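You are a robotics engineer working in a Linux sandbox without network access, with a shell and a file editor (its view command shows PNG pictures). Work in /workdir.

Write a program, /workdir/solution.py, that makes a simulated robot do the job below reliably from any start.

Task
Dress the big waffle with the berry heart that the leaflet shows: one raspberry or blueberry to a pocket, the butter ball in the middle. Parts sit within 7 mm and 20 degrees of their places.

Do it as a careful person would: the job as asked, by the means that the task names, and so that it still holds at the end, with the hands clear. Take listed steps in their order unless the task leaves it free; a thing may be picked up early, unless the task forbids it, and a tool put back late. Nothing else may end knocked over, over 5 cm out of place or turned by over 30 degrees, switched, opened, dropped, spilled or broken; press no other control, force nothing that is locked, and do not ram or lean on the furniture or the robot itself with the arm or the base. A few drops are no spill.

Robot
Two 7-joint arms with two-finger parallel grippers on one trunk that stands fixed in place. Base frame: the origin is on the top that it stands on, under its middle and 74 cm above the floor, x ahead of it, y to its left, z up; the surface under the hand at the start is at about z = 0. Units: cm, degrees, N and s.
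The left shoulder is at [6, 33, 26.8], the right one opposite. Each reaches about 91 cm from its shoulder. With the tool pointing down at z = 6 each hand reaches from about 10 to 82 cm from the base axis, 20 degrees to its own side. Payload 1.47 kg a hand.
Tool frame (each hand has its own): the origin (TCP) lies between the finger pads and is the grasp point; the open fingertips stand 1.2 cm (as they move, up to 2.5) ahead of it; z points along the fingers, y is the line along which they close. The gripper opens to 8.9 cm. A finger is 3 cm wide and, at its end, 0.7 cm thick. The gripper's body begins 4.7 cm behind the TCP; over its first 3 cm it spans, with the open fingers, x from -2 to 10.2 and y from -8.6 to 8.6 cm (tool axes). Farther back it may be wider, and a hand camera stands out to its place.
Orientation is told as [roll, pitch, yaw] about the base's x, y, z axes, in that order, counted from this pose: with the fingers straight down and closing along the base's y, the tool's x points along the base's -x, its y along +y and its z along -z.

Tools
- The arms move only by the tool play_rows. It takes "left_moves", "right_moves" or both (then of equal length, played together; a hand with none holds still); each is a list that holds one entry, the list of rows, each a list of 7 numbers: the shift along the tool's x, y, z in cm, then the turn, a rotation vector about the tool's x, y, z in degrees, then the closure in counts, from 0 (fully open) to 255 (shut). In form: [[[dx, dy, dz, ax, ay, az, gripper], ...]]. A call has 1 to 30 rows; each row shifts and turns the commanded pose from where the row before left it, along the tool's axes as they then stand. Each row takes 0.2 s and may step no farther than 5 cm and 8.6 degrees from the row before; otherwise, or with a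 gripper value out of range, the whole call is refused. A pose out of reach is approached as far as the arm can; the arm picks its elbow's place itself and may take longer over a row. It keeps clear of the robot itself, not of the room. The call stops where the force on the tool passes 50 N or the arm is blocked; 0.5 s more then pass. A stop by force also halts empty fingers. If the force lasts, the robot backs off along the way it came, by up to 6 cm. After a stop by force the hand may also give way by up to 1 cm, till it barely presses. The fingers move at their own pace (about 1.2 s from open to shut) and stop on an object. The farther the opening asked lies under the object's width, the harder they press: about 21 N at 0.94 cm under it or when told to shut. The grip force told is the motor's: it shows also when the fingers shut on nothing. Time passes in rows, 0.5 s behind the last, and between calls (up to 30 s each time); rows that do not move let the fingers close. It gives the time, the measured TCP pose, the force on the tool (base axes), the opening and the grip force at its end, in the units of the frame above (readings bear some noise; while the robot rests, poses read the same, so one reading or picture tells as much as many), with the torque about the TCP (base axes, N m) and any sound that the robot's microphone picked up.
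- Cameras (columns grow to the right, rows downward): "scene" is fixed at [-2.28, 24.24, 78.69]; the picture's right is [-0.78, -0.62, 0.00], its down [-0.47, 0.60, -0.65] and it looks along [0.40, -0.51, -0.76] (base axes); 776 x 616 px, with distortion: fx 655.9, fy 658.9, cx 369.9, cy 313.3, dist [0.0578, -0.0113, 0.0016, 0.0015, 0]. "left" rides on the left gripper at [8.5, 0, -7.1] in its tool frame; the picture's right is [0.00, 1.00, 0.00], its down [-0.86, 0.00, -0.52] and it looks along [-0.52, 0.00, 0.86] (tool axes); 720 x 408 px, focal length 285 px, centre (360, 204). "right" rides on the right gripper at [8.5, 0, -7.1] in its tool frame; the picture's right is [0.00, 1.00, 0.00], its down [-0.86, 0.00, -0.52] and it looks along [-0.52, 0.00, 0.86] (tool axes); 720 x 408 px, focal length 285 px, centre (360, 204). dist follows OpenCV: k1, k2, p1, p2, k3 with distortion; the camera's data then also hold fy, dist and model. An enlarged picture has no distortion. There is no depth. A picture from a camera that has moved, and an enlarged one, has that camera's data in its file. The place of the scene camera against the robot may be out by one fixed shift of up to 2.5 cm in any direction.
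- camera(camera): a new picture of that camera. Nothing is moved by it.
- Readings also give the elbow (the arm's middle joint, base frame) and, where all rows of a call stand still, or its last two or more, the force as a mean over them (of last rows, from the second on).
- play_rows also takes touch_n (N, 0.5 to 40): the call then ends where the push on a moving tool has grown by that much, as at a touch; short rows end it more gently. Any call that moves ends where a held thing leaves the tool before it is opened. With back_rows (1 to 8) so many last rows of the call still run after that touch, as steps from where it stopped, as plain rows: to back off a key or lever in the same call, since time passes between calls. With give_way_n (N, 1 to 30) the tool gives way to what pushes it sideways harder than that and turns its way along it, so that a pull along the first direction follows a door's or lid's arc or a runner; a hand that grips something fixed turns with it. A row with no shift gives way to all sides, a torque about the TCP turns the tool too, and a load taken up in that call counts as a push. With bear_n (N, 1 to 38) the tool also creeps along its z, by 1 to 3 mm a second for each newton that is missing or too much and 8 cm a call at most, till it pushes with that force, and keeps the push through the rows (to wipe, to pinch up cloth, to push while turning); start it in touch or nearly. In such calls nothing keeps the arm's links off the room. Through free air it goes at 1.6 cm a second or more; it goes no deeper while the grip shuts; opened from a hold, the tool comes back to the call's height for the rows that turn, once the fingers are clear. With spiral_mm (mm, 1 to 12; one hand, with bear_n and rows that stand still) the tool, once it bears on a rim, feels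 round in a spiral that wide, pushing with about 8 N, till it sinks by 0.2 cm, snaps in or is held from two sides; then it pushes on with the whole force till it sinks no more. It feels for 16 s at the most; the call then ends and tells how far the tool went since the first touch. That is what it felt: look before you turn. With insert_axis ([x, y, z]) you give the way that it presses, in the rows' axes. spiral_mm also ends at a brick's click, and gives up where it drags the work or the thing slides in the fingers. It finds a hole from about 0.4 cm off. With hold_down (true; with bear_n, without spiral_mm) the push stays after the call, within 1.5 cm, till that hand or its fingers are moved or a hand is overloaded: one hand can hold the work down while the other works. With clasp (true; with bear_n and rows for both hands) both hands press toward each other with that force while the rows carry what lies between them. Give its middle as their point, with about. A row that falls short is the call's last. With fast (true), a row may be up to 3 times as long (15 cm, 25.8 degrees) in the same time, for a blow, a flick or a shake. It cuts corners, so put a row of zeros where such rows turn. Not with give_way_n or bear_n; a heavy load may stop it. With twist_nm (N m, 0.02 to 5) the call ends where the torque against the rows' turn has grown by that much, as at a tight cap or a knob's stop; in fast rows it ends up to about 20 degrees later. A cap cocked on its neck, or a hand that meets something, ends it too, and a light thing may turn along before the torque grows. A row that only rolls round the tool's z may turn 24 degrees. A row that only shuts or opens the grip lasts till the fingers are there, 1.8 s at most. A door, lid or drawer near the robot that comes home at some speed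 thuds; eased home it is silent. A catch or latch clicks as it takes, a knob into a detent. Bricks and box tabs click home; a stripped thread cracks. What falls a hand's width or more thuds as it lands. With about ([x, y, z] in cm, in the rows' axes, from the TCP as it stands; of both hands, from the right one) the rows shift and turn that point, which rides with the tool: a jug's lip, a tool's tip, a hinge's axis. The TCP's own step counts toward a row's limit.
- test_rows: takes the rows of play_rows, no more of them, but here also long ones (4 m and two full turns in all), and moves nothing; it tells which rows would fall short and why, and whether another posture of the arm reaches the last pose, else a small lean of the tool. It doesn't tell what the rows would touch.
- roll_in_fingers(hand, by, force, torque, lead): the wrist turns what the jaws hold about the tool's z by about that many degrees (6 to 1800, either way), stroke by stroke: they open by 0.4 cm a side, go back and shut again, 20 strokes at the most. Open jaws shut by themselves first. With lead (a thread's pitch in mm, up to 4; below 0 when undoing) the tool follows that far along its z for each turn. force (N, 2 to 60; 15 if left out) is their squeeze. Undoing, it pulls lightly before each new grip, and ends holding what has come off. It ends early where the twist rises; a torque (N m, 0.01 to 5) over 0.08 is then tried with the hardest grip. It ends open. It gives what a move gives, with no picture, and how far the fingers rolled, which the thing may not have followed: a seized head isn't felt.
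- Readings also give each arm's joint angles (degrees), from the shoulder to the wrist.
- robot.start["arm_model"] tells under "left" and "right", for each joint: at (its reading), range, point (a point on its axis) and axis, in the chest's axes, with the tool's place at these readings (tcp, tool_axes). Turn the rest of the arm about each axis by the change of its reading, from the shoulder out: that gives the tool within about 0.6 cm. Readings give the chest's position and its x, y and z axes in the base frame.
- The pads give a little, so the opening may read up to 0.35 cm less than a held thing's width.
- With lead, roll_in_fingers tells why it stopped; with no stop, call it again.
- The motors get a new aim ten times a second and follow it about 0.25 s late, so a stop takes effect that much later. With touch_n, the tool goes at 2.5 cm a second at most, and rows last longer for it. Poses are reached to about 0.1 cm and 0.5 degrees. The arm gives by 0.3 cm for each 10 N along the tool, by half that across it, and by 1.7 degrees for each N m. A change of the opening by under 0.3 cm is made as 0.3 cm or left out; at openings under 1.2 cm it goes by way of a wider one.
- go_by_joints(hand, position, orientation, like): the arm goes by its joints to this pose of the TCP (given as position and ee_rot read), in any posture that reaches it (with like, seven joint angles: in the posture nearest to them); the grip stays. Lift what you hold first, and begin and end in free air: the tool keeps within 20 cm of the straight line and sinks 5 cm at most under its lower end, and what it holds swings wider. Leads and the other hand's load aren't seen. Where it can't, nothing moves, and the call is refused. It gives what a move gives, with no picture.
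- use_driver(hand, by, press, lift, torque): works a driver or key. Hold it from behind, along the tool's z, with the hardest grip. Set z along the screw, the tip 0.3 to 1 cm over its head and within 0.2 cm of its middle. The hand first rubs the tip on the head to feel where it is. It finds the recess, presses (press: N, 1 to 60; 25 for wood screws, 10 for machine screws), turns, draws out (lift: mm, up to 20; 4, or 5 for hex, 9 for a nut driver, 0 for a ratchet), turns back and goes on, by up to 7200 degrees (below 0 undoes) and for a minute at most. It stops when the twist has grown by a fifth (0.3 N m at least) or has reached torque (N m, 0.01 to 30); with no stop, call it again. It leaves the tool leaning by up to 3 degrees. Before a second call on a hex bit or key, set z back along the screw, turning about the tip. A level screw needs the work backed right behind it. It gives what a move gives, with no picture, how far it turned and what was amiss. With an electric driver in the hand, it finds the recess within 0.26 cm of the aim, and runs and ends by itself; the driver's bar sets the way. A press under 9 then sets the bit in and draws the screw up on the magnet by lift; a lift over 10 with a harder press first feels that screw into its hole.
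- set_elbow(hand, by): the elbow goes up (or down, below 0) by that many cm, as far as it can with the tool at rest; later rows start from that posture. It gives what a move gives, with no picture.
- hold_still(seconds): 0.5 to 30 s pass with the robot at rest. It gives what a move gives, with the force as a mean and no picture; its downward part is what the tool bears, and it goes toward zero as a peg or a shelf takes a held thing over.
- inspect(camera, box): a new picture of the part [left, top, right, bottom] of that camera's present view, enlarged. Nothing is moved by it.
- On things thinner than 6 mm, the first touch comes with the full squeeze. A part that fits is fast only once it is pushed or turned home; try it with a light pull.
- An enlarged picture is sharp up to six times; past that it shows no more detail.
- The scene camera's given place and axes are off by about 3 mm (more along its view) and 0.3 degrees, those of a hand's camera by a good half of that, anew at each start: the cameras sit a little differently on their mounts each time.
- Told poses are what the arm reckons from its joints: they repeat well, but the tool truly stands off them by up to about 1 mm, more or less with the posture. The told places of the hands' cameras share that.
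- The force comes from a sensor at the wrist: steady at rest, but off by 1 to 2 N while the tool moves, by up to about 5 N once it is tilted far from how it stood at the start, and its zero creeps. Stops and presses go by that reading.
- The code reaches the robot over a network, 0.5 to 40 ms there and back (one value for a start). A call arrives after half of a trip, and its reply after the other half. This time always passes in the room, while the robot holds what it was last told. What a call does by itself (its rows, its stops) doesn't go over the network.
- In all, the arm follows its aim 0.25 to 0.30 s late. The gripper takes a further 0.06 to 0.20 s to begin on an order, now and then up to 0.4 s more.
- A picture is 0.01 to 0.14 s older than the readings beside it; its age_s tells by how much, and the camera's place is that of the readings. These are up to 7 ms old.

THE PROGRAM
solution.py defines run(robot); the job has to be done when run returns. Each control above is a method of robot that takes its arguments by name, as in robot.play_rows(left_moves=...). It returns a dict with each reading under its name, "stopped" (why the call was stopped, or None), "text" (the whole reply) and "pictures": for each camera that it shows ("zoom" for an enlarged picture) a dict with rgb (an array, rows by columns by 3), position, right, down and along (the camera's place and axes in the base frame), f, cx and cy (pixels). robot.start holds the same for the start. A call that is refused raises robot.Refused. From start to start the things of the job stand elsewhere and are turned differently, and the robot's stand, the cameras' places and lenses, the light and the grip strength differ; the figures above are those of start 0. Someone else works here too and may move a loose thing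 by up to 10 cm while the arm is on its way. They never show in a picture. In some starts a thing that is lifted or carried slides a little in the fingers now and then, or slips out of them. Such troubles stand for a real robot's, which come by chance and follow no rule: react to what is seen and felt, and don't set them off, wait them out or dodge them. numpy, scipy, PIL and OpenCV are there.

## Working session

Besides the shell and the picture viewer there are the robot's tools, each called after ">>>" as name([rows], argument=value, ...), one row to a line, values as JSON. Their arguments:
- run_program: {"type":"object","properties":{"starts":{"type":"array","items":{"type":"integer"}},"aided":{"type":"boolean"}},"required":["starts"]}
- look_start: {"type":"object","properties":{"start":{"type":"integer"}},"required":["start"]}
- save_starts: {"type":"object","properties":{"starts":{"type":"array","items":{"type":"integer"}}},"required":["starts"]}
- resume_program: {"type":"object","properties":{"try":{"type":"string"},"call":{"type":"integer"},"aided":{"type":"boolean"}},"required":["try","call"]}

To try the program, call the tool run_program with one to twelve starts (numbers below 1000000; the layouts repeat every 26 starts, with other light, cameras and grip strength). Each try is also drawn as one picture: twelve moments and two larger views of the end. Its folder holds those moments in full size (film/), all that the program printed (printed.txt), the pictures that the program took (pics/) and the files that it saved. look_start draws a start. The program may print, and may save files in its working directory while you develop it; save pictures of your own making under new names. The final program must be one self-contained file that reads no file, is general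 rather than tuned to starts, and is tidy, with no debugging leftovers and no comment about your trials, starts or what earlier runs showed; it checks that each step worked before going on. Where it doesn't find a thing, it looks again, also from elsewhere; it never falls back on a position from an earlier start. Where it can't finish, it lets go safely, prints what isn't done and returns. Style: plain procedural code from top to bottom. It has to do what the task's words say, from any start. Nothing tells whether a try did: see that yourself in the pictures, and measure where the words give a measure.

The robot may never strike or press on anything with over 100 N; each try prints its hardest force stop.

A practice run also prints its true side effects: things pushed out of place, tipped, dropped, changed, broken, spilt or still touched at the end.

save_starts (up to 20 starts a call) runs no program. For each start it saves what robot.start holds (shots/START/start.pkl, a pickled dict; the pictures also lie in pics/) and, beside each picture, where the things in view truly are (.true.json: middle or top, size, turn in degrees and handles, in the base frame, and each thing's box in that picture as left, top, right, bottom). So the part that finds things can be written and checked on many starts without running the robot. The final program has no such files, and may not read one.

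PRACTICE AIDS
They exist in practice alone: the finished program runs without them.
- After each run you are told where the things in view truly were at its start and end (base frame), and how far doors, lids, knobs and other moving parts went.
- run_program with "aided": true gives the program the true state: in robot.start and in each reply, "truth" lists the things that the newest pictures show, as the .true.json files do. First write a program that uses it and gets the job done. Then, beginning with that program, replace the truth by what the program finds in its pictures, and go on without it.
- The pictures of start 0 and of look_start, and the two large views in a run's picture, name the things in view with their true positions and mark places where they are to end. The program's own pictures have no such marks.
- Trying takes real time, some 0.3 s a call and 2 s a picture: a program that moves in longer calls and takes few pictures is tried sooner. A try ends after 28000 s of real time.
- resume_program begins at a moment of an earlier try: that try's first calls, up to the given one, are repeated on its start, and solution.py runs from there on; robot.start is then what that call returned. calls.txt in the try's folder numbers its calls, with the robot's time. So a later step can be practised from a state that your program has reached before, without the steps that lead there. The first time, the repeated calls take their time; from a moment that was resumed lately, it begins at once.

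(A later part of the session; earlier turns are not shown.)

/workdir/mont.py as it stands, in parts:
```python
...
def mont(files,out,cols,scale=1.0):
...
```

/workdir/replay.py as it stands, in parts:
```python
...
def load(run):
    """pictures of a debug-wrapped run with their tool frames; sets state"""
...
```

```bash
cd /workdir; cat p2_vision.py
```

```text
# ---------------------------------------------------------------- seeing the parts
# radius, height of the middle when it stands, closure that just clears it
KINDS = {'butter ball': (0.92, 0.90, 199), 'blueberry': (0.79, 0.75, 205), 'raspberry': (0.93, 1.00, 199)}
# What the fingers hide of the hand camera's picture (pixels).
FINGERS = np.array([(292, 228), (428, 228), (445, 262), (480, 322), (600, 410), (120, 410), (240, 322),
                    (275, 262)], np.int32)


def table_white(pictures):
    """The colour of the lit table, from the bright surfaces that fill most of these pictures."""
    pixels = np.concatenate([p['rgb'][:220:4, ::4].reshape(-1, 3) for p in pictures]).astype(float) + 1
    pixels = pixels[pixels.max(1) < 250]
    pixels = pixels[pixels[:, 1] >= np.median(pixels[:, 1])]
    return (np.median(pixels / pixels[:, 1:2], axis=0) * np.median(pixels[:, 1])).astype(np.float32)


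def camera_on_tool(pictures):
    """The camera's place and axes in the tool's frame, as a mean over what these pictures tell."""
    told = np.mean([np.array([p['position'] - p['tool'][0], p['right'], p['down'], p['along']]) @ p['tool'][1]
                    for p in pictures], axis=0)
    return told[0], told[1:].T


def make_view(picture, enlarged=False):
    """A picture's camera, and its redness and blueness: log ratios that shade changes little."""
    (tcp, frame), (place, camera_axes) = picture['tool'], state['camera']
    rgb = cv2.GaussianBlur(picture['rgb'].astype(np.float32), (0, 0), 3.0 if enlarged else 0.9) / state['white'] + 0.025
    view = {'rgb': picture['rgb'], 'red': np.log(rgb[..., 0] / rgb[..., 1]),
            'blue': np.log(rgb[..., 2] / rgb[..., 1]), 'light': rgb[..., 1],
            'f': picture['f'], 'centre': np.array([picture['cx'], picture['cy']]) - 0.5,
            'told': (tcp + frame @ place, frame @ camera_axes), 'free': np.ones(rgb.shape[:2], np.uint8)}
    if not enlarged:
        cv2.fillPoly(view['free'], [FINGERS], 0)
    return mount(view, state['mount'])


def mount(view, error):
    """Corrects a view for the shift and turn with which the camera sits on its mount."""
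    position, frame = view['told']
    view['eye'] = position + frame @ error[:3]
    view['axes'] = frame @ Rotation.from_rotvec(error[3:], degrees=True).as_matrix()
    return view


def project(view, points):
    local = (np.asarray(points, float) - view['eye']) @ view['axes']
    return view['centre'] + view['f'] * local[..., :2] / np.maximum(local[..., 2:], 1e-3)


def sample(view, image, points):
    """The image's values where these points show; nan where they are hidden or outside."""
    pixels = project(view, points).reshape(-1, 2)
    height, width = image.shape
    column, row = np.clip(np.rint(pixels), 0, [width - 1, height - 1]).astype(int).T
    values = map_coordinates(image, pixels.T[::-1], output=float, order=1, cval=np.nan)
    return np.where(view['free'][row, column], values, np.nan).reshape(np.shape(points)[:-1])


def colour_margin(view, kind):
    """Above 0 where a pixel has the colour of that kind."""
    red, blue = view['red'], view['blue']
    if kind == 'raspberry':
        return np.minimum(red + 0.6 * blue - 0.36, red - 0.36)
    if kind == 'blueberry':
        gloom = np.clip(np.log(0.3 / view['light']), 0, 0.9)
        return np.minimum(blue + 0.9 * red, blue - 0.7 * red) - 0.11 + 0.17 * gloom
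    return np.minimum(np.minimum(-0.27 - blue, blue + 1.0), -3 * (red + 0.3 * blue))


def fit_cone(rays, slack):
    """The cone that most of these unit rays lie on: axis, half angle, and which rays do."""
    picks = np.random.default_rng(0).integers(len(rays), size=(60, 2))
    triples = (picks[:, :1] + np.arange(3) * (len(rays) // 10 + picks[:, 1:] // 4)) % len(rays)
    normals = np.linalg.pinv(rays[triples]).sum(2)
    normals /= np.linalg.norm(normals, axis=1, keepdims=True)
    angles = np.arccos(np.clip(normals @ rays.T, -1, 1))
    near = np.abs(angles - angles[np.arange(60), triples[:, 0], None]) < slack
    on = near[near.sum(1).argmax()]
    for _ in range(3):
        axis = np.linalg.lstsq(rays[on], np.ones(on.sum()), rcond=None)[0]
        axis /= np.linalg.norm(axis)
        angle = np.arccos(np.clip(rays @ axis, -1, 1))
        half = angle[on].mean()
        on = np.abs(angle - half) <= max(slack, np.abs(angle - half)[on].min())
    return axis, half, on


def find_balls(view, kind):
    """Round patches of that kind's colour: their direction in the camera's axes, and distance."""
    margin = colour_margin(view, kind)
    mask = cv2.morphologyEx((margin > 0).astype(np.uint8), cv2.MORPH_OPEN, np.ones((3, 3), np.uint8))
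    usable = cv2.erode(view['free'], np.ones((3, 3), np.uint8), borderValue=0)
    balls = []
    for contour in cv2.findContours(mask & view['free'], cv2.RETR_LIST, cv2.CHAIN_APPROX_NONE)[0]:
        area = -cv2.contourArea(contour, oriented=True)
        pixels = contour[:, 0]
        pixels = pixels[usable[pixels[:, 1], pixels[:, 0]] > 0]
        rays = np.c_[(pixels - view['centre']) / view['f'], np.ones(len(pixels))]
        rays /= np.linalg.norm(rays, axis=1, keepdims=True)
        size = min(np.sqrt(max(area, 0) / np.pi), 0.08 * view['f'])
        for _ in range(10 if area > 30 else 0):
            if len(rays) < 2.2 * size + 8:
                break
            axis, half, on = fit_cone(rays, (0.75 + 0.035 * size) / view['f'])
            across = np.cross(axis, [0, 1, 0])
            across = np.array([across, np.cross(axis, across)]) / np.linalg.norm(across)
            sectors = np.arctan2(*(across @ rays[on].T)) * 6 / np.pi
            outline = len(np.unique(np.floor(sectors))) / 12
            rays = rays[~on]
            turn = np.arange(12) * np.pi / 6
            ring = axis + 0.6 * np.tan(half) * np.c_[np.cos(turn), np.sin(turn)] @ across
            inside = np.vstack([ring, axis, axis])
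            spots = view['centre'] + view['f'] * inside[:, :2] / inside[:, 2:]
            filled = (map_coordinates(margin, spots.T[::-1], order=1, cval=1) > 0).mean()
            if outline >= 0.5 and filled > 0.86 and half * view['f'] > 3:
                distance = KINDS[kind][0] / np.sin(half + 0.8 / view['f'])
                tint = map_coordinates(view['blue'] - view['red'], spots.T[::-1], order=1, mode='nearest')
                balls.append({'view': view, 'ray': axis, 'distance': distance, 'outline': outline,
                              'vivid': abs(tint.mean()) > 0.17})
    return balls


def direction(ball):
    return ball['view']['axes'] @ ball['ray']


def meeting_point(balls):
    across = [np.eye(3) - np.outer(direction(b), direction(b)) for b in balls]
    return np.linalg.lstsq(sum(across), sum(a @ b['view']['eye'] for a, b in zip(across, balls)), rcond=None)[0]


def agrees(ball, point, slack=0.55):
    way = point - ball['view']['eye']
    along = way @ direction(ball)
    return np.linalg.norm(way - along * direction(ball)) < slack and 0.78 < along / ball['distance'] < 1.22


def triangulate(views, kind):
    """Parts of that kind that two or more views agree on, in place and size, low over the table."""
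    balls = [ball for view in views for ball in find_balls(view, kind)]
    found = []
    for i, first in enumerate(balls):
        for second in balls[:i]:
            if first['view'] is second['view'] or direction(first) @ direction(second) > 0.985:
                continue
            point = meeting_point([first, second])
            if 0.1 < point[2] < 5.6 and agrees(first, point) and agrees(second, point):
                found.append([k for k, ball in enumerate(balls) if agrees(ball, point)])
    parts, used = [], set()
    for group in sorted(found, key=lambda group: -sum(balls[k]['outline'] for k in group)):
        if not used & set(group):
            used |= set(group)
            sightings = [balls[k] for k in group]
            point = meeting_point(sightings)
            new = all(np.linalg.norm(point - part['at']) > 1.3 for part in parts)
            if new and any(ball['vivid'] for ball in sightings):
                parts.append({'kind': kind, 'at': point, 'sightings': sightings, 'misses': 0, 'moves': 0})
    return parts


def likeness(view, kind):
    return np.clip(colour_margin(view, kind) / (0.2 if kind == 'raspberry' else 0.1), -1, 1)


def best_fit(view, kind, places):
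    """The place at which a part's outline fits the picture best, and how well (1 is clean)."""
    way = places - view['eye']
    first = np.cross(way, view['axes'][:, 1])
    second = np.cross(way, first)
    first, second = (v / np.linalg.norm(v, axis=1, keepdims=True) for v in (first, second))
    turn = np.arange(20)[:, None, None] * np.pi / 10
    spokes = KINDS[kind][0] * (np.cos(turn) * first + np.sin(turn) * second)
    rings = places + np.multiply.outer([0.5, 0.78, 0.92, 1.08, 1.22], spokes)
    values = sample(view, likeness(view, kind), rings)
    scores = np.array([1, 1, 1, -1.5, -1.5]) @ np.nan_to_num(values).mean(1) / 6
    return places[scores.argmax()], scores.max()


def flat_grid(centre, reach, step):
    offsets = np.arange(-reach, reach + step / 2, step)
    return centre + np.array([(x, y, 0) for x in offsets for y in offsets])


def pinpoint(view, kind, guess, reach=0.9):
    """Where, at the guessed height, a part shows near the guess; None if it doesn't."""
    place, _ = best_fit(view, kind, flat_grid(guess, reach, 0.1))
    place, score = best_fit(view, kind, flat_grid(place, 0.1, 0.025))
    return place if score > 0.3 else None


def slide_seen(view, kind, expected, frame):
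    """How far along the pads a held part shows from its expected place: the less of what its two free edges tell."""
    slides = np.arange(-1.2, 1.21, 0.02)
    places = expected + np.outer(slides, frame[:, 0])
    up = np.cross(places - view['eye'], frame[:, 1])
    up /= np.linalg.norm(up, axis=1, keepdims=True)
    turn = np.radians(np.r_[-50:51:10, 130:231:10])[:, None, None]
    spokes = KINDS[kind][0] * (np.cos(turn) * up + np.sin(turn) * frame[:, 1])
    rings = places + np.multiply.outer([0.72, 0.8, 0.9, 1.1, 1.2], spokes)
    colours = np.stack([sample(view, image, rings)
                        for image in (np.log(view['light']), 2 * view['red'], 2 * view['blue'])], -1)

    def contrast(a, b):
        return np.tanh(np.nan_to_num(np.linalg.norm(colours[a] - colours[b], axis=-1)) / 0.8)

    inside = np.nan_to_num(sample(view, likeness(view, kind), rings[1]))
    told = []
    for edge in np.split(contrast(2, 3) + contrast(1, 4) - contrast(0, 2) + inside / 4, 2):
        scores = edge.mean(0) - 0.1 * np.abs(slides)
        weights = np.clip(scores - scores.max() + 0.15, 0, None) * (np.abs(slides - slides[scores.argmax()]) < 0.25)
        told.append(abs(slides @ weights / weights.sum() - 0.04))
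    return min(told)


# ---------------------------------------------------------------- seeing the table
CELL = 0.2
MAP = np.stack(np.meshgrid(np.arange(-6, 68, CELL), np.arange(-66, 32, CELL), indexing='ij'), -1)
WAFFLE_RADIUS, WAFFLE_TOP, POCKET_FLOOR, PITCH = 9.5, 3.2, 2.4, 2.7
PLATE_RADIUS, PLATE_FLOOR, PLATE_RIM = 12.0, 0.6, 1.6
TRAY_HALF, TRAY_CORNER, TRAY_FLOOR, TRAY_RIM = np.array([15.55, 7.55]), 2.0, 0.4, 1.1
LEAFLET_HALF, LEAFLET_SLOPE = 21.0, 0.4


def at_height(xy, z):
    return np.concatenate([xy, np.broadcast_to(z, np.shape(xy)[:-1])[..., None]], -1)


def to_local(place, xy):
    """Table coordinates in the axes of a thing that stands at place = (x, y, degrees)."""
    cos, sin = np.cos(np.radians(place[2])), np.sin(np.radians(place[2]))
    return (np.asarray(xy)[..., :2] - place[:2]) @ np.array([[cos, -sin], [sin, cos]])


def to_table(place, uv):
    return to_local(np.array([0, 0, -place[2]]), uv) + place[:2]


def from_above(views, feature, z):
    return np.array([sample(view, feature(view), at_height(MAP, z)) for view in views])


def mean_seen(values):
    return np.nansum(values, 0) / np.maximum(np.isfinite(values).sum(0), 1)


def match(image, template, reach, angles, allowed=True):
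    """The place (x, y, degrees) at which the template fits the map best, and the score."""
    offsets = np.arange(-round(reach / CELL), round(reach / CELL) + 1) * CELL
    patch = np.stack(np.meshgrid(offsets, offsets, indexing='ij'), -1)
    best = None, -np.inf
    for angle in angles:
        kernel = template(to_local(np.array([0, 0, angle]), patch)).astype(np.float32)
        scores = cv2.filter2D(np.nan_to_num(image).astype(np.float32), -1, kernel / np.abs(kernel).sum(),
                              borderType=cv2.BORDER_CONSTANT)
        scores = np.where(allowed, scores, -np.inf)
        if scores.max() > best[1]:
            best = np.array([*MAP.reshape(-1, 2)[scores.argmax()], angle]), scores.max()
    return best


def outside_tray(uv):
    """The distance from the tray's outline; below 0 inside it."""
    beyond = np.abs(uv) - TRAY_HALF + TRAY_CORNER
    return np.linalg.norm(np.maximum(beyond, 0), axis=-1) + np.minimum(beyond.max(-1), 0) - TRAY_CORNER


def find_tray(views):
    """The tray is a cooler white than the table."""
    def template(uv):
        distance = outside_tray(uv)
        return np.where(np.abs(distance) < 1.2, -np.tanh(distance / 0.1), 0)

    cool = np.fmax.reduce(from_above(views, lambda v: v['blue'] - v['red'], TRAY_RIM - 0.2))
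    cool = np.clip(cool - 0.05, -0.05, 0.05) / 0.05
    place, _ = match(cool, template, 19, range(-90, 90, 4))
    place, score = match(cool, template, 19, place[2] + np.arange(-3, 3.1, 0.75))
    return place if score > 0.3 else None


def find_leaflet(views, waffle):
    """The leaflet's foot shows as a long, thin, dark line behind the waffle."""
    def dark_line(light):
        return np.clip(np.minimum(np.roll(light, 3, 0), np.roll(light, -3, 0)) / light - 1, 0, 0.15) / 0.15

    lines = mean_seen(np.array([dark_line(m) for m in from_above(views, lambda v: v['light'], 0.1)]))
    behind = (MAP[..., 0] > waffle[0] + PLATE_RADIUS) & (np.abs(MAP[..., 1] - waffle[1]) < 28)
    return match(lines, lambda uv: (np.abs(uv[..., 0]) < 0.25) & (np.abs(uv[..., 1]) < LEAFLET_HALF), 22,
                 np.arange(-12, 12.1, 1), behind)[0]


def part_coloured(view):
    return np.maximum.reduce([colour_margin(view, kind) for kind in KINDS]) > 0


def find_waffle(views):
    """A golden disc in a blue ring, then the grid of its pockets."""
    def golden_or_blue(view):
        return 1.0 * ((view['blue'] < -0.4) | part_coloured(view)) - 1.0 * (view['red'] < -0.17)

    def template(uv):
        radius = np.linalg.norm(uv, axis=-1)
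        return 1.0 * (radius < WAFFLE_RADIUS - 0.4) - 2.5 * (np.abs(radius - WAFFLE_RADIUS - 1.3) < 0.8)

    place, score = match(mean_seen(from_above(views, golden_or_blue, 2.2)), template, 13, [0])
    if score < 0.2:
        return None
    nearest = sorted(views, key=lambda view: -np.isfinite(pocket_pattern(view, place)[1]).sum()
                     / np.linalg.norm(view['eye'][:2] - place[:2] + 1e-6).clip(12))
    return fit_pockets(nearest[0], place, range(-45, 45, 2))


def pocket_pattern(view, place):
    """Points on the waffle's top and how like a pocket they look: paler than the ridges, or darker in shade."""
    grid = flat_grid(at_height(place[:2], WAFFLE_TOP), 8.4, 0.12).reshape(141, 141, 3)
    covered = cv2.dilate(cv2.morphologyEx(part_coloured(view).astype(np.uint8), cv2.MORPH_OPEN, np.ones((5, 5))),
                         np.ones((7, 7)))
    ridge = view['red'] + 0.07 * np.log(view['light'])
    ridge = sample(view, np.where((covered > 0) | (view['blue'] > -0.3), np.nan, ridge), grid)
    ridge[np.linalg.norm(grid[..., :2] - place[:2], axis=-1) > 8.4] = np.nan
    weight, total = (cv2.GaussianBlur(a, (0, 0), 14) for a in (np.isfinite(ridge) * 1.0, np.nan_to_num(ridge)))
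    return grid, total / np.maximum(weight, 1e-6) - ridge


def fit_pockets(view, guess, angles):
    """The waffle's middle pocket and its grid's turn, within half a pocket of the guess."""
    grid, pale = pocket_pattern(view, guess)
    top, pale = grid[np.isfinite(pale)], pale[np.isfinite(pale)]
    if len(top) < 3000:
        return None
    floor = top + (top - view['eye']) * (WAFFLE_TOP - POCKET_FLOOR) / (view['eye'][2] - WAFFLE_TOP)

    def waves(angle):
        return pale @ np.exp(2j * np.pi * to_local(np.array([*guess[:2], angle]), (top + floor) / 2) / PITCH)

    def misfit(place):
        pocket = np.rint(to_local(place, top) / PITCH) * PITCH
        inside = np.minimum(1.06 - np.abs(to_local(place, top) - pocket),
                            0.88 - np.abs(to_local(place, floor) - pocket))
        return -np.corrcoef(np.tanh(inside.min(1) / 0.12), pale)[0, 1]

    angle = max(angles, key=lambda angle: np.abs(waves(angle)).sum())
    start = np.array([*to_table(np.array([*guess[:2], angle]), np.angle(waves(angle)) * PITCH / 2 / np.pi), angle])
    result = minimize(misfit, start, method='Nelder-Mead', options={
        'initial_simplex': start + np.vstack([np.zeros(3), np.diag([0.15, 0.15, 1.0])]), 'xatol': 0.01, 'fatol': 1e-3})
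    return result.x if result.fun < -0.5 else None


def ground_height(world, xy):
    """The height of the table, the tray's floor or the plate at that spot."""
    radius = np.linalg.norm(xy[:2] - world['waffle'][:2])
    if radius < PLATE_RADIUS:
        return np.interp(radius, [WAFFLE_RADIUS, PLATE_RADIUS], [PLATE_FLOOR, PLATE_RIM])
    on_tray = world['tray'] is not None and outside_tray(to_local(world['tray'], xy)) < 0
    return TRAY_FLOOR if on_tray else 0.0


def standing_height(world, part):
    return ground_height(world, part['at']) + KINDS[part['kind']][1]


def find_mount_error(world, views):
    """The camera's error on its mount with which the sight lines of the standing parts meet best."""
    groups = [([b for b in part['sightings'] if b['outline'] > 0.9], standing_height(world, part))
              for part in world['parts']]

    def misses(error):
        for view in views:
            mount(view, error)
        result = [error / 0.18]
        for balls, height in groups:
            if len(balls) > 1:
                spots = np.array([b['view']['eye'][:2] + direction(b)[:2] / direction(b)[2]
                                  * (height - b['view']['eye'][2]) for b in balls])
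                weights = np.array([[direction(b)[2] ** 2] for b in balls])
                result.append(((spots - (spots * weights).sum(0) / weights.sum()) * weights).ravel() / 0.06)
        return np.concatenate(result)

    error = least_squares(misses, np.zeros(6), loss='soft_l1').x
    misses(error)
    return error
```

```bash
cd /workdir; cat p1_motion.py; cat p3_plan.py
```

```text
"""Dresses the big waffle with the leaflet's berry heart, using the right hand and its camera.

The hand looks over the table, then takes the parts one by one with a light grip and lowers each
into its pocket. Whenever a step does not go as planned, and at the end, it looks everything over anew.
"""
import cv2
import numpy as np
from scipy.ndimage import map_coordinates
from scipy.optimize import least_squares, minimize
from scipy.spatial.distance import cdist
from scipy.spatial.transform import Rotation

# ---------------------------------------------------------------- the arm
# A pose is (tip, yaw, lean): the point between the fingertips, the hand's heading, and
# how far its body leans toward that heading (a turn about the closing line).
DOWN = np.diag([-1.0, 1.0, -1.0])
TIP = 2.48                        # fingertips ahead of the TCP, jaws nearly shut
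BASE = np.array([6.0, -33.0])     # the right arm's base axis
AJAR = 170                        # closure that leaves 3 cm between the fingers
PARKED = np.array([46.0, 42.0, 35.0])
# Joint angles that lead, high over the table, into the posture with the wrist turned
# outward. In it the hand comes close to the arm's own base, whatever its heading.
POSTURES = ([-20, -45, 15, 125, 75, 90, 40], [-25, -25, 65, 112, 150, -40, 30],
            [-75, 22, 120, 135, 157, -58, 30])

state = {}


def call(robot, control, **arguments):
    state['reply'] = getattr(robot, control)(**arguments)
    return state['reply']


def axes(yaw, lean, roll=0.0):
    return Rotation.from_euler('xyz', [roll, lean, yaw], degrees=True).as_matrix() @ DOWN


def tool_frame(hand='right'):
    roll, lean, yaw = state['reply'][hand + '_ee_rot']
    return np.array(state['reply'][hand + '_position'], float), axes(yaw, lean, roll)


def polar(point):
    x, y = np.asarray(point)[:2] - BASE
    return np.hypot(x, y), np.degrees(np.arctan2(y, x))


def within_wrist(yaw, point):
    """The same heading, counted within the one turn that the wrist has at that point."""
    middle = polar(point)[1] + 32
    return (yaw - middle + 180) % 360 - 180 + middle


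def present_pose():
    tcp, frame = tool_frame()
    tip = tcp + TIP * frame[:, 2]
    _, lean, yaw = state['reply']['right_ee_rot']
    return tip, within_wrist(yaw, tip), lean


def between(start, end, step, turn):
    """Poses from start to end; long ways go round the arm's base instead of across it."""
    (a, yaw_a, lean_a), (b, yaw_b, lean_b) = start, end
    (radius_a, angle_a), (radius_b, angle_b) = polar(a), polar(b)
    swing = np.radians(angle_b - angle_a)
    length = np.linalg.norm([swing * max(radius_a, radius_b), radius_b - radius_a, b[2] - a[2]])
    twist = np.hypot(yaw_b - yaw_a, lean_b - lean_a)
    count = int(np.ceil(max((length + np.radians(twist) * TIP) / step, twist / turn, 1)))
    poses = []
    for t in np.arange(1, count + 1) / count:
        tip = a + t * (b - a)
        if length > 10:
            angle = np.radians(angle_a) + t * swing
            radius = radius_a + t * (radius_b - radius_a)
            tip[:2] = BASE + radius * np.array([np.cos(angle), np.sin(angle)])
        poses.append((tip, yaw_a + t * (yaw_b - yaw_a), lean_a + t * (lean_b - lean_a)))
    return poses


def rows_for(hand, poses, closure):
    tcp, frame = tool_frame(hand)
    rows = []
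    for tip, yaw, lean in poses:
        new_frame = axes(yaw, lean)
        new_tcp = tip - TIP * new_frame[:, 2]
        rotation = Rotation.from_matrix(frame.T @ new_frame).as_rotvec(degrees=True)
        rows.append([*(frame.T @ (new_tcp - tcp)).tolist(), *rotation.tolist(), closure])
        tcp, frame = new_tcp, new_frame
    return rows


def rows_through(route, step, turn):
    legs = zip([present_pose(), *route], route)
    return rows_for('right', [pose for a, b in legs for pose in between(a, b, step, turn)], state['closure'])


def move(robot, route, step=4.5, **options):
    """Goes through the poses of the route. Returns why it did not get to their end, or None."""
    rows = rows_through(route, step, 7.5) + [[0] * 6 + [state['closure']]]
    pieces = int(np.linalg.norm(rows[0][3:6]) / 8.4 + np.linalg.norm(rows[0][:3]) / 50) + 1
    rows[:1] = [[*(value / pieces for value in rows[0][:6]), state['closure']]] * pieces
    for first in range(0, len(rows), 30):
        reply = call(robot, 'play_rows', right_moves=[rows[first:first + 30]], **options)
        if reply['stopped'] or 'out of reach' in reply['text']:
            return reply['stopped'] or 'out of reach'
    return 'fell short' if np.linalg.norm(present_pose()[0] - route[-1][0]) > 0.8 else None


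def closure_for(gap):
    return int(round(255 * (1 - gap / 8.88)))


def gap_at(closure):
    return 8.88 * (1 - closure / 255)


def in_reach(robot, route):
    for coarseness in (1, 1.4, 2, 3, 5):
        rows = rows_through(route, 3 * coarseness, 10 * coarseness)
        if len(rows) <= 30:
            break
    return 'every row is in reach' in robot.test_rows(right_moves=[rows[:30]])['text']


def set_jaws(robot, closure):
    state['closure'] = closure
    return call(robot, 'play_rows', right_moves=[[[0] * 6 + [closure]]])


def park_left_arm(robot):
    """Swings the left arm aside, stretched out so that its elbow stays in front."""
    tcp, frame = tool_frame('left')
    start, yaw = tcp + TIP * frame[:, 2], state['reply']['left_ee_rot'][2]
    above = np.array([np.clip(start[0], 42, 46), start[1] + 3, 34])
    tips = [*np.linspace(start, above, 6)[1:], *np.linspace(above, PARKED, 13)[1:]]
    poses = [(tip, heading, 0.0) for tip, heading in zip(tips, np.linspace(yaw, yaw + 50, len(tips)))]
    call(robot, 'play_rows', left_moves=[rows_for('left', poses, 0)])


def tool_at(model, joints):
    """The TCP and the tool's axes at these joint angles."""
    tcp, frame = np.array(model['tcp']), np.array(model['tool_axes']).T
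    for i in reversed(range(7)):
        turn = Rotation.from_rotvec(np.array(model['axis'][i]) * (joints[i] - model['at'][i]), degrees=True)
        tcp, frame = turn.apply(tcp - model['point'][i]) + model['point'][i], turn.as_matrix() @ frame
    return tcp + state['reply']['chest position'], frame


def take_posture(robot, postures):
    """Goes through these postures by the joints, as far as the arm agrees to."""
    for goal in np.array(postures, float):
        start = np.array(state['reply']['right_joint angles'])
        count = int(np.abs(goal - start).max() / 55) + 1
        for joints in np.linspace(start, goal, count + 1)[1:]:
            tcp, frame = tool_at(robot.start['arm_model']['right'], joints)
            try:
                call(robot, 'go_by_joints', hand='right', position=tcp.tolist(), like=joints.tolist(),
                     orientation=Rotation.from_matrix(frame @ DOWN).as_euler('xyz', degrees=True).tolist())
            except robot.Refused as refusal:
                print('The arm keeps its posture:', refusal)
                return


# ---------------------------------------------------------------- planning
# The heart, in the leaflet's order: kind, pockets away from the robot, pockets to the left.
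HEART = [('butter ball', 0, 0),
         ('blueberry', 0, 1), ('blueberry', 0, -1), ('blueberry', 1, 1), ('blueberry', 1, -1), ('blueberry', -1, 0),
         ('raspberry', 1, 0), ('raspberry', 2, 1), ('raspberry', 2, -1), ('raspberry', 1, 2), ('raspberry', 1, -2),
         ('raspberry', 0, 2), ('raspberry', 0, -2), ('raspberry', -1, 1), ('raspberry', -1, -1), ('raspberry', -2, 0)]
TRAVEL = 7.5      # fingertip height at which a held part clears the dressed waffle
BITE = 0.22       # how far the fingertips reach past a part's middle
# Leans, with their bites, for parts that the upright hand cannot get at.
LEANS = [(-12, BITE), (-24, BITE), (15, BITE), (30, BITE), (45, BITE), (53, 0.2), (53, 0.1), (55, 0.0)]


def pocket_place(world, pocket, kind):
    return at_height(to_table(world['waffle'], np.array(pocket) * PITCH), POCKET_FLOOR + KINDS[kind][1])


def ring(centre, radius, z, count=None):
    turn = np.linspace(0, 2 * np.pi, count or int(radius * 14), endpoint=False)
    return at_height(centre[:2] + radius * np.c_[np.cos(turn), np.sin(turn)], z)


def tray_rim():
    around = ring(np.zeros(2), 1, 0, 480)[:, :2]
    around = around / np.abs(around).max(1, keepdims=True) * TRAY_HALF
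    inner = np.clip(around, TRAY_CORNER - TRAY_HALF, TRAY_HALF - TRAY_CORNER)
    return inner + (around - inner) / np.linalg.norm(around - inner, axis=1, keepdims=True) * (TRAY_CORNER - 0.15)


def leaflet_points(world):
    along, up = np.meshgrid(np.arange(-LEAFLET_HALF - 1, LEAFLET_HALF + 2, 2), np.arange(0, 30, 2))
    return at_height(to_table(world['leaflet'], np.stack([up * LEAFLET_SLOPE, along], -1)), up).reshape(-1, 3)


def obstacles(world, near, ignore=None, reach=13):
    """Balls (x, y, z, radius) that stand for what the hand must not touch around that spot."""
    waffle = world['waffle']
    groups = [(np.array([part['at']]), KINDS[part['kind']][0]) for part in world['parts'] if part is not ignore]
    groups += [(ring(waffle, PLATE_RADIUS - 0.1, PLATE_RIM - 0.2), 0.25),
               (ring(waffle, PLATE_RADIUS - 1.0, PLATE_RIM - 0.6), 0.2), (world['clutter'], 0.3)]
    groups += [(ring(waffle, radius, WAFFLE_TOP - 0.6), 0.45) for radius in WAFFLE_RADIUS - np.arange(0.4, 9, 1.5)]
    groups += [(ring(waffle, WAFFLE_RADIUS - 0.4, WAFFLE_TOP - 1.5), 0.45)]
    if world['tray'] is not None:
        groups.append((at_height(to_table(world['tray'], tray_rim()), TRAY_RIM - 0.2), 0.24))
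    balls = np.vstack([np.c_[points, np.full(len(points), radius)] for points, radius in groups])
    balls = balls[np.linalg.norm(balls[:, :2] - near[:2], axis=1) < reach]
    leaflet = leaflet_points(world)
    return np.vstack([balls, np.c_[leaflet, np.full(len(leaflet), 1.5)]])


def clearance(pose, balls, gap=2.5):
    """The room between the hand, its fingers that far apart, and the nearest of these balls."""
    tip, yaw, lean = pose
    x, y, z = ((balls[:, :3] - tip) @ axes(yaw, lean)).T
    y, back = np.abs(y), -z
    # x from, x to, y from, y to, rounding, behind the tips from, to
    pieces = np.array([(-1.5, 1.5, 0.7, gap / 2 + 0.75, 0, 0, 2.1), (-1.5, 1.5, 0.7, gap / 2 + 1.8, 0, 2.1, 4.6),
                       (-2, 2, 0, 5.8, 0, 4.6, 10.2), (0, 10.3, 0, 2, 0, 7.2, 11.5), (0, 0, 0, 1.5, 4.2, 10.2, 21),
                       (0, 0, 0, 0, 8, 21, 24), (0, 0, 0, 0, 11.5, 24, 31)]).T[..., None]
    across = np.hypot(x - np.clip(x, pieces[0], pieces[1]), y - np.clip(y, pieces[2], pieces[3])) - pieces[4]
    distance = np.hypot(np.maximum(across, 0), back - np.clip(back, pieces[5], pieces[6]))
    return (distance.min(0) - balls[:, 3]).min()


def strain(pose):
    """A rough measure of how far a pose lies outside what the arm can take; 0 inside."""
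    tip, yaw, lean = pose
    frame = axes(yaw, lean)
    wrist = polar(tip - 27.2 * frame[:, 2])[0] + 7.6 * frame[2, 2] ** 2
    corners = [(x, y, 0) for x in (-1.5, 1.5) for y in (-1.9, 1.9)]
    hand = tip + np.array([*corners, (0, 5, -6), (0, -5, -6), (10, 0, -9), (0, 0, -20)]) @ frame.T
    to_base = np.linalg.norm(hand[:, :2] - BASE, axis=1) - [7.6, 7.6, 7.6, 7.6, 9, 9, 9, 16]
    to_post = np.linalg.norm(hand[:, :2], axis=1) - [5, 5, 5, 5, 7, 7, 7, 9]
    roll = abs(yaw - polar(tip)[1] - 32)
    return sum(max(0, over) for over in (wrist - 61, 21 - wrist, -6 * to_base.min(), -to_post.min(), (roll - 150) / 8))


def backed_off(pose, distance):
    tip, yaw, lean = pose
    return tip - distance * axes(yaw, lean)[:, 2], yaw, lean


def hover_for(pose):
    return backed_off(pose, max(6.0, TRAVEL - pose[0][2]) if pose[0][2] < 2.5 or pose[2] else TRAVEL - pose[0][2])


def raised(pose):
    return np.array([*pose[0][:2], max(pose[0][2], TRAVEL)]), pose[1], pose[2]


def drawn_in(pose):
    """The pose moved to where the hand has room to turn."""
    radius, angle = polar(pose[0])
    radius, angle = np.clip(radius, 24, 30 if pose[2] else 34), np.radians(np.clip(angle, -20, 55))
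    tip = at_height(BASE + radius * np.array([np.cos(angle), np.sin(angle)]), max(pose[0][2], TRAVEL + 1))
    return tip, pose[1], pose[2]


def find_route(robot, world, goal, then=()):
    """A way to the goal that the arm can go, clear of the leaflet, and from there on through `then`."""
    start = present_pose()
    balls = np.c_[leaflet_points(world), np.full(len(leaflet_points(world)), 1.0)]
    level = [(drawn_in(pose)[0], pose[1], 0.0) for pose in (start, goal)]
    least = min(0, clearance(start, balls), clearance(goal, balls)) - 0.3
    for middle in ([], [drawn_in(start), *level, drawn_in(goal)]):
        route = [raised(start), *middle, raised(goal), goal]
        poses = [pose for a, b in zip(route, route[1:]) for pose in between(a, b, 3, 15)]
        if all(clearance(pose, balls) > least for pose in poses) and in_reach(robot, [*route, *then]):
            return route
    return None


def holding_pose(place, yaw, lean, offset):
    """The pose in which a part at `offset` (tool axes, from the fingertips) is at that place."""
    return place - axes(yaw, lean) @ offset, yaw, lean


def crowding(room):
    return np.clip(np.array([0.7, 0.2, 0.03]) - room, 0, None) @ [2.5, 12, 30]


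def grasps(kind):
    """Leans, each with the part's place on the pads: off their middle as far as their lower corners need."""
    result = [(0, np.array([along, 0, -BITE])) for along in (0, 0.6, -0.6, 1.0, -1.0)]
    for lean, bite in LEANS:
        drop = KINDS[kind][1] - 0.12 - bite * np.cos(np.radians(lean))
        along = max(0, 1.5 - drop / abs(np.sin(np.radians(lean))))
        result.append((lean, np.array([-np.sign(lean) * along, 0, -bite])))
    return result


def grasp_choices(world, part):
    """(yaw, lean, offset, closure on the way down) of the grasps of a part, the best first."""
    balls = obstacles(world, part['at'], part, 26)
    narrow = KINDS[part['kind']][2] - 16
    radius, first = polar(part['at'])
    if radius > 16 and world['tray'] is not None:
        first = world['tray'][2]
    choices = []
    for yaw in within_wrist(first + np.arange(0, 360, 15), part['at']):
        for lean, offset in grasps(part['kind']):
            along, bite = offset[0], -offset[2]
            if 'pocket' in part:
                offset[2] = min(-0.02, WAFFLE_TOP + 0.04 - part['at'][2])
            pose = holding_pose(part['at'], yaw, lean, offset)
            room, wide_room = (min(clearance(pose, balls, gap), clearance(backed_off(pose, 3), balls, gap))
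                               for gap in (gap_at(narrow), gap_at(AJAR)))
            cost = crowding(room) + 0.8 * strain(pose) + 0.8 * along ** 2 + abs(yaw + 30) / 250
            cost += (2.0 + abs(lean) / 40 + 8 * (BITE - bite)) if lean else 0
            if room > -0.25 and not (lean and 'pocket' in part):
                choices.append((cost, yaw, lean, offset, AJAR if wide_room > 0.45 else narrow))
    return [choice[1:] for choice in sorted(choices, key=lambda choice: choice[0])]


def free_spots(world):
    """Places on the bare table or tray, on the parts' side of the waffle, the roomiest first."""
    spots = MAP[::6, ::6].reshape(-1, 2)
    radius = np.linalg.norm(spots - BASE, axis=1)
    spots = spots[(radius > 20) & (radius < 44) & (spots[:, 0] > 13) & (spots[:, 1] > world['waffle'][1])]
    balls = obstacles(world, BASE, reach=60)
    room = (cdist(spots, balls[:, :2]) - balls[:, 3]).min(1)
    awkward = np.abs(np.linalg.norm(spots - BASE, axis=1) - 29) / 10 + np.clip(spots[:, 0] - 34, 0, None) / 5
    return spots[np.argsort(awkward - np.minimum(room, 4.5))]
```

```bash
cd /workdir; cat mont.py; cat replay.py; cat dbg.py; cat mk.sh; ls runs/068_start287/pics | head -40; cat runs/068_start287/pics/$(ls runs/068_start287/pics | grep right.json | head -2 | tail -1)
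```

```text
import cv2,sys,numpy as np
def mont(files,out,cols,scale=1.0):
    ims=[cv2.imread(f) if isinstance(f,str) else f for f in files]
    h=max(i.shape[0] for i in ims); w=max(i.shape[1] for i in ims)
    rows=(len(ims)+cols-1)//cols
    M=np.zeros((rows*h,cols*w,3),np.uint8)
    for k,i in enumerate(ims):
        M[k//cols*h:k//cols*h+i.shape[0],k%cols*w:k%cols*w+i.shape[1]]=i
    if scale!=1: M=cv2.resize(M,None,fx=scale,fy=scale,interpolation=cv2.INTER_AREA)
    cv2.imwrite(out,M)
if __name__=='__main__':
    mont(sys.argv[4:],sys.argv[1],int(sys.argv[2]),float(sys.argv[3]))
import pickle, numpy as np, json, glob, re
from PIL import Image
import final
from final import *
np.set_printoptions(suppress=True, precision=2, linewidth=220)
def load(run):
    """pictures of a debug-wrapped run with their tool frames; sets state"""
    L = pickle.load(open(run + '/log.pkl', 'rb'))
    files = [f for f in sorted(glob.glob(run + '/pics/*.png'), key=lambda f: int(f.split('/')[-1].split('_')[0])) if not f.split('/')[-1].startswith('000')]
    L = [l for l in L if l[0] in ('camera', 'inspect')]
    assert len(L) == len(files), (len(L), len(files))
    P = []
    for f, (name, truth, r) in zip(files, L):
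        c = json.load(open(f[:-4] + '.json'))
        roll, lean, yaw = r['right_ee_rot']
        P.append(dict({k: np.array(v) if isinstance(v, list) else v for k, v in c.items()}, file=f, name=name, truth=truth, tool=(np.array(r['right_position']), axes(yaw, lean, roll))))
    first = [dict(p, rgb=rgb(p)) for p in P[:9]]
    log = open(run + '/log.txt').read()
    state.update(white=table_white(first), camera=camera_on_tool(first), mount=np.array(re.search(r'mount \[(.*?)\]', log).group(1).split(), float))
    return P, log
def rgb(p): return np.array(Image.open(p['file']).convert('RGB'))
def view_of(p): return make_view(dict(p, rgb=rgb(p)), p['name'] == 'inspect')
def helds(run):
    P, log = load(run)
    H = []; kind = None
    for l in log.split('\n'):
        m = re.search(r'PICK (\w+( ball)?)', l)
        if m: kind = m.group(1)
        m = re.match(r'   held \[(.*?)\].*slide (\S+)', l)
        if m: H.append((kind, np.array(m.group(1).split(), float), float(m.group(2))))
    Z = [p for p in P if p['name'] == 'inspect']
    assert len(Z) == len(H)
    for p, (kind, off, s) in zip(Z, H):
        tcp, frame = p['tool']
        yield p['file'], view_of(p), kind, tcp + frame @ (off + [0, 0, TIP]), frame, s


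# ================= debugging wrappers
import time as _time, pickle as _pickle
np.set_printoptions(suppress=True, precision=2, linewidth=200)
_T = {'truth': None, 'log': []}
def _near(p, kind=None):
    T = [t for t in (_T['truth'] or []) if t['name'] in KINDS and kind in (None, t['name'])]
    if not T or p is None: return ''
    t = min(T, key=lambda t: np.linalg.norm(np.array(t['centre']) - p))
    return 'TRUE %s d=%s tilt=%s' % (t['centre'], np.array(t['centre']) - p, t['tilt'])
class _Spy:
    def __init__(s, r): s.r = r; s.start = r.start; s.Refused = r.Refused; s.tests = 0; s.n = 0
    def __getattr__(s, name):
        def f(**kw):
            r = getattr(s.r, name)(**kw)
            if name == 'test_rows': s.tests += 1
            if r.get('truth') and r.get('pictures'): _T['truth'] = r['truth']
            if r.get('pictures'):
                s.n += 1
                _T['log'].append((name, r.get('truth'), {k: state['reply'].get(k) for k in ('right_position', 'right_ee_rot', 'right_opening', 'clock')}))
            if r.get('stopped'): print('   STOPPED t=%s' % r['clock'], r['stopped'], r['right_position'], r['right_force'], r['right_opening'], r['right_grip_force'])
            if name == 'play_rows' and ('sound' in r['text'].lower() or 'thud' in r['text']): print('   SOUND', [l for l in r['text'].split('\n') if 'sound' in l.lower() or 'thud' in l])
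            return r
        return f
def _wrap(name, after):
    f = globals()[name]
    def g(*a, **k):
        r = f(*a, **k); after(r, *a, **k); return r
    globals()[name] = g
def _clock(): return 't=%.0f' % state['reply']['clock']
def _und(w, pictures):
    if w is None: print('no world'); return
    print(_clock(), 'WORLD', len(pictures), 'pics', len(w['parts']), 'parts', sum('pocket' in p for p in w['parts']), 'seated; waffle', w['waffle'], 'tray', w['tray'], 'leaflet', w['leaflet'], 'mount', state['mount'], 'clutter', len(w['clutter']))
_wrap('understand', _und)
def _zoom(view, kind, at, tag):
    u, v = project(view, at)
    u, v = int(np.clip(u, 60, 660)), int(np.clip(v, 34, 374))
    z = _T['robot'].r.inspect(camera='right', box=[u - 60, v - 34, u + 60, v + 34])
    p = dict(z['pictures']['zoom']); rgb = p.pop('rgb')
    _T['zooms'].append(dict(p, jpg=cv2.imencode('.png', rgb)[1], kind=kind, at=at, tag=tag, tool=tool_frame(), truth=_T['truth'], box=(u - 60, v - 34), white=state['white'], eye=view['eye'], axes=view['axes']))
def _pin(r, view, kind, guess, *a):
    print('   pinpoint', kind, guess, '->', r, _near(r if r is not None else guess, kind))
    if _ZOOM: _zoom(view, kind, guess if r is None else r, 'pin')
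_ZOOM = False
_T['zooms'] = []
_wrap('pinpoint', _pin)
def _held(r, view, kind, expected, frame):
    tip = tool_frame()[0] + TIP * frame[:, 2]
    T = [t for t in (_T['truth'] or []) if t['name'] == kind]
    s = ''
    if T:
        t = min(T, key=lambda t: np.linalg.norm(np.array(t['centre']) - tip)); s = 'TRUE %s tilt %s' % ((t['centre'] - tip) @ frame, t['tilt'])
    print('   held', (expected - tip) @ frame, '->', (expected - tip) @ frame + [r, 0, 0], s, 'gf', state['reply']['right_grip_force'], 'open', state['reply']['right_opening'], 'slide %.2f' % r, 'SLID' if r > 0.21 else '')
_wrap('slide_seen', _held)
_wrap('move', lambda r, robot, route, *a, **k: r in ('out of reach', 'fell short') and print('   UNREACHED', _clock(), r, route[-1], present_pose(), [l for l in state['reply']['text'].split('\n') if 'reach' in l]))
_wrap('next_step', lambda r, robot, world: not r and 'held' in state and not holds() and print('   LOST', _clock(), state['held']['kind'], state['reply']['right_opening'], state['reply']['right_grip_force']))
_wrap('creep', lambda r, robot, pose: print('   creep', '%.2f' % r, 'SHORT ' + state['reply']['text'][:300] if r > 0.3 else '', pose[0], 'yaw %.0f lean %.0f' % pose[1:], 'err', present_pose()[0] - pose[0], 'F', state['reply']['right_force']))
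_wrap('pick', lambda r, robot, world, part, *a: print(_clock(), 'PICK', part['kind'], part['at'], '->', r, part.get('offset'), 'gf', state['reply']['right_grip_force'], 'open', state['reply']['right_opening'], 'tests', robot.tests))
_wrap('set_down', lambda r, robot, world, part, *a: print(_clock(), 'SET', part['kind'], part['at'], r, 'tests', robot.tests))
_wrap('put_in_pocket', lambda r, robot, world, part, pocket: print(_clock(), 'PUT', part['kind'], pocket, r, 'waffle', world['waffle']))
_wrap('grip', lambda r, robot, kind, opened: print('   grip', r, 'from', opened, state['reply']['right_opening'], state['reply']['right_grip_force']))
_run = run
def run(robot):
    t0 = _time.time()
    import io, contextlib, traceback
    buf = io.StringIO()
    try:
        with contextlib.redirect_stdout(buf):
            try: _T['robot'] = _Spy(robot); _run(_T['robot'])
            except Exception: traceback.print_exc(file=buf); print('CRASH')
    finally:
        open('log.txt', 'w').write(buf.getvalue())
        out = buf.getvalue()
        print({k: out.count(k) for k in ('STOPPED', 'SHORT', 'False', 'WORLD', 'SET ', 'CRASH', 'SLID', 'UNREACHED', 'LOST', 'SOUND', 'refused', 'keeps its') if k in out})
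        _pickle.dump(_T['log'], open('log.pkl', 'wb')); _pickle.dump(_T['zooms'], open('zooms.pkl', 'wb'))
        print([l for l in out.split('\n') if 'Not done' in l])
        print('END', _clock(), 'real %.0f' % (_time.time() - t0), [(t['name'][:4], t['tilt']) for t in (_T['truth'] or []) if t['tilt'] > 5])
#!/bin/bash
cat p1_motion.py p2_vision.py p2b_axis.py p3_plan.py p4_job.py > final.py
if [ "$1" = final ]; then cp final.py solution.py; else cat final.py dbg.py > solution.py; fi
python3 -m py_compile solution.py && wc -l solution.py
000_left.json
000_left.png
000_right.json
000_right.png
000_scene.json
000_scene.png
014_right.json
014_right.png
016_right.json
016_right.png
018_right.json
018_right.png
021_right.json
021_right.png
023_right.json
023_right.png
026_right.json
026_right.png
028_right.json
028_right.png
030_right.json
030_right.png
033_right.json
033_right.png
038_right.json
038_right.png
050_right.json
050_right.png
051_zoom.json
051_zoom.png
058_right.json
058_right.png
063_right.json
063_right.png
075_right.json
075_right.png
076_zoom.json
076_zoom.png
083_right.json
083_right.png
{"position": [24.49, -38.0, 25.97], "right": [-0.0008, 1.0, -0.0012], "down": [0.9329, 0.0011, 0.3602], "along": [0.3602, -0.0008, -0.9329], "f": 285.2, "cx": 360.0, "cy": 204.0, "age_s": 0.015}
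```

```bash
cd /workdir; python3 - <<'E'
import glob,json,cv2,numpy as np
from mont import mont
F=sorted(glob.glob('runs/068_start287/pics/*_right.png'),key=lambda f:int(f.split('/')[-1].split('_')[0]))
ims=[]
P=np.array([6.6,5.0,1.0])
for f in F[-16:]:
    c=json.load(open(f[:-4]+'.json'))
    l=(P-c['position'])@np.array([c['right'],c['down'],c['along']]).T
    uv=np.array([c['cx'],c['cy']])+c['f']*l[:2]/l[2]
    im=cv2.imread(f)
    print(f[-14:],c['position'],uv.round(),l[2].round(1))
    if l[2]>0 and 0<uv[0]<720 and 0<uv[1]<408:
        cv2.circle(im,tuple(uv.astype(int).tolist()),25,(0,255,0),1)
        cv2.putText(im,f[-14:],(8,30),0,1,(0,255,255),2); ims.append(im)
mont(ims,'v/m1.png',2,1.0)
E
```

```text
/718_right.png [25.42, 4.01, 25.42] [ 380. -372.] 13.7
/720_right.png [19.51, -15.47, 27.01] [528. 261.] 30.2
/722_right.png [42.03, 4.0, 31.96] [354. 421.] 37.5
/724_right.png [31.77, 6.97, 30.28] [375. 277.] 37.4
/726_right.png [23.86, -8.9, 29.41] [240. 232.] 33.1
/728_right.png [27.71, -24.45, 27.68] [340. 321.] 41.5
/730_right.png [39.94, -23.92, 31.98] [137. 410.] 36.9
/741_right.png [24.44, -38.08, 25.93] [1084. -229.] 16.9
/743_right.png [25.56, -15.83, 25.44] [ 794. -373.] 13.7
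/745_right.png [25.46, 3.99, 25.25] [ 384. -382.] 13.4
/747_right.png [19.43, -15.49, 27.0] [527. 259.] 30.2
/749_right.png [41.94, 4.19, 32.03] [352. 422.] 37.4
/751_right.png [31.75, 7.06, 30.33] [376. 277.] 37.4
/753_right.png [23.83, -8.92, 29.37] [240. 230.] 33.1
/755_right.png [27.61, -24.45, 27.68] [341. 322.] 41.4
/757_right.png [39.93, -23.86, 32.06] [134. 410.] 36.8
```

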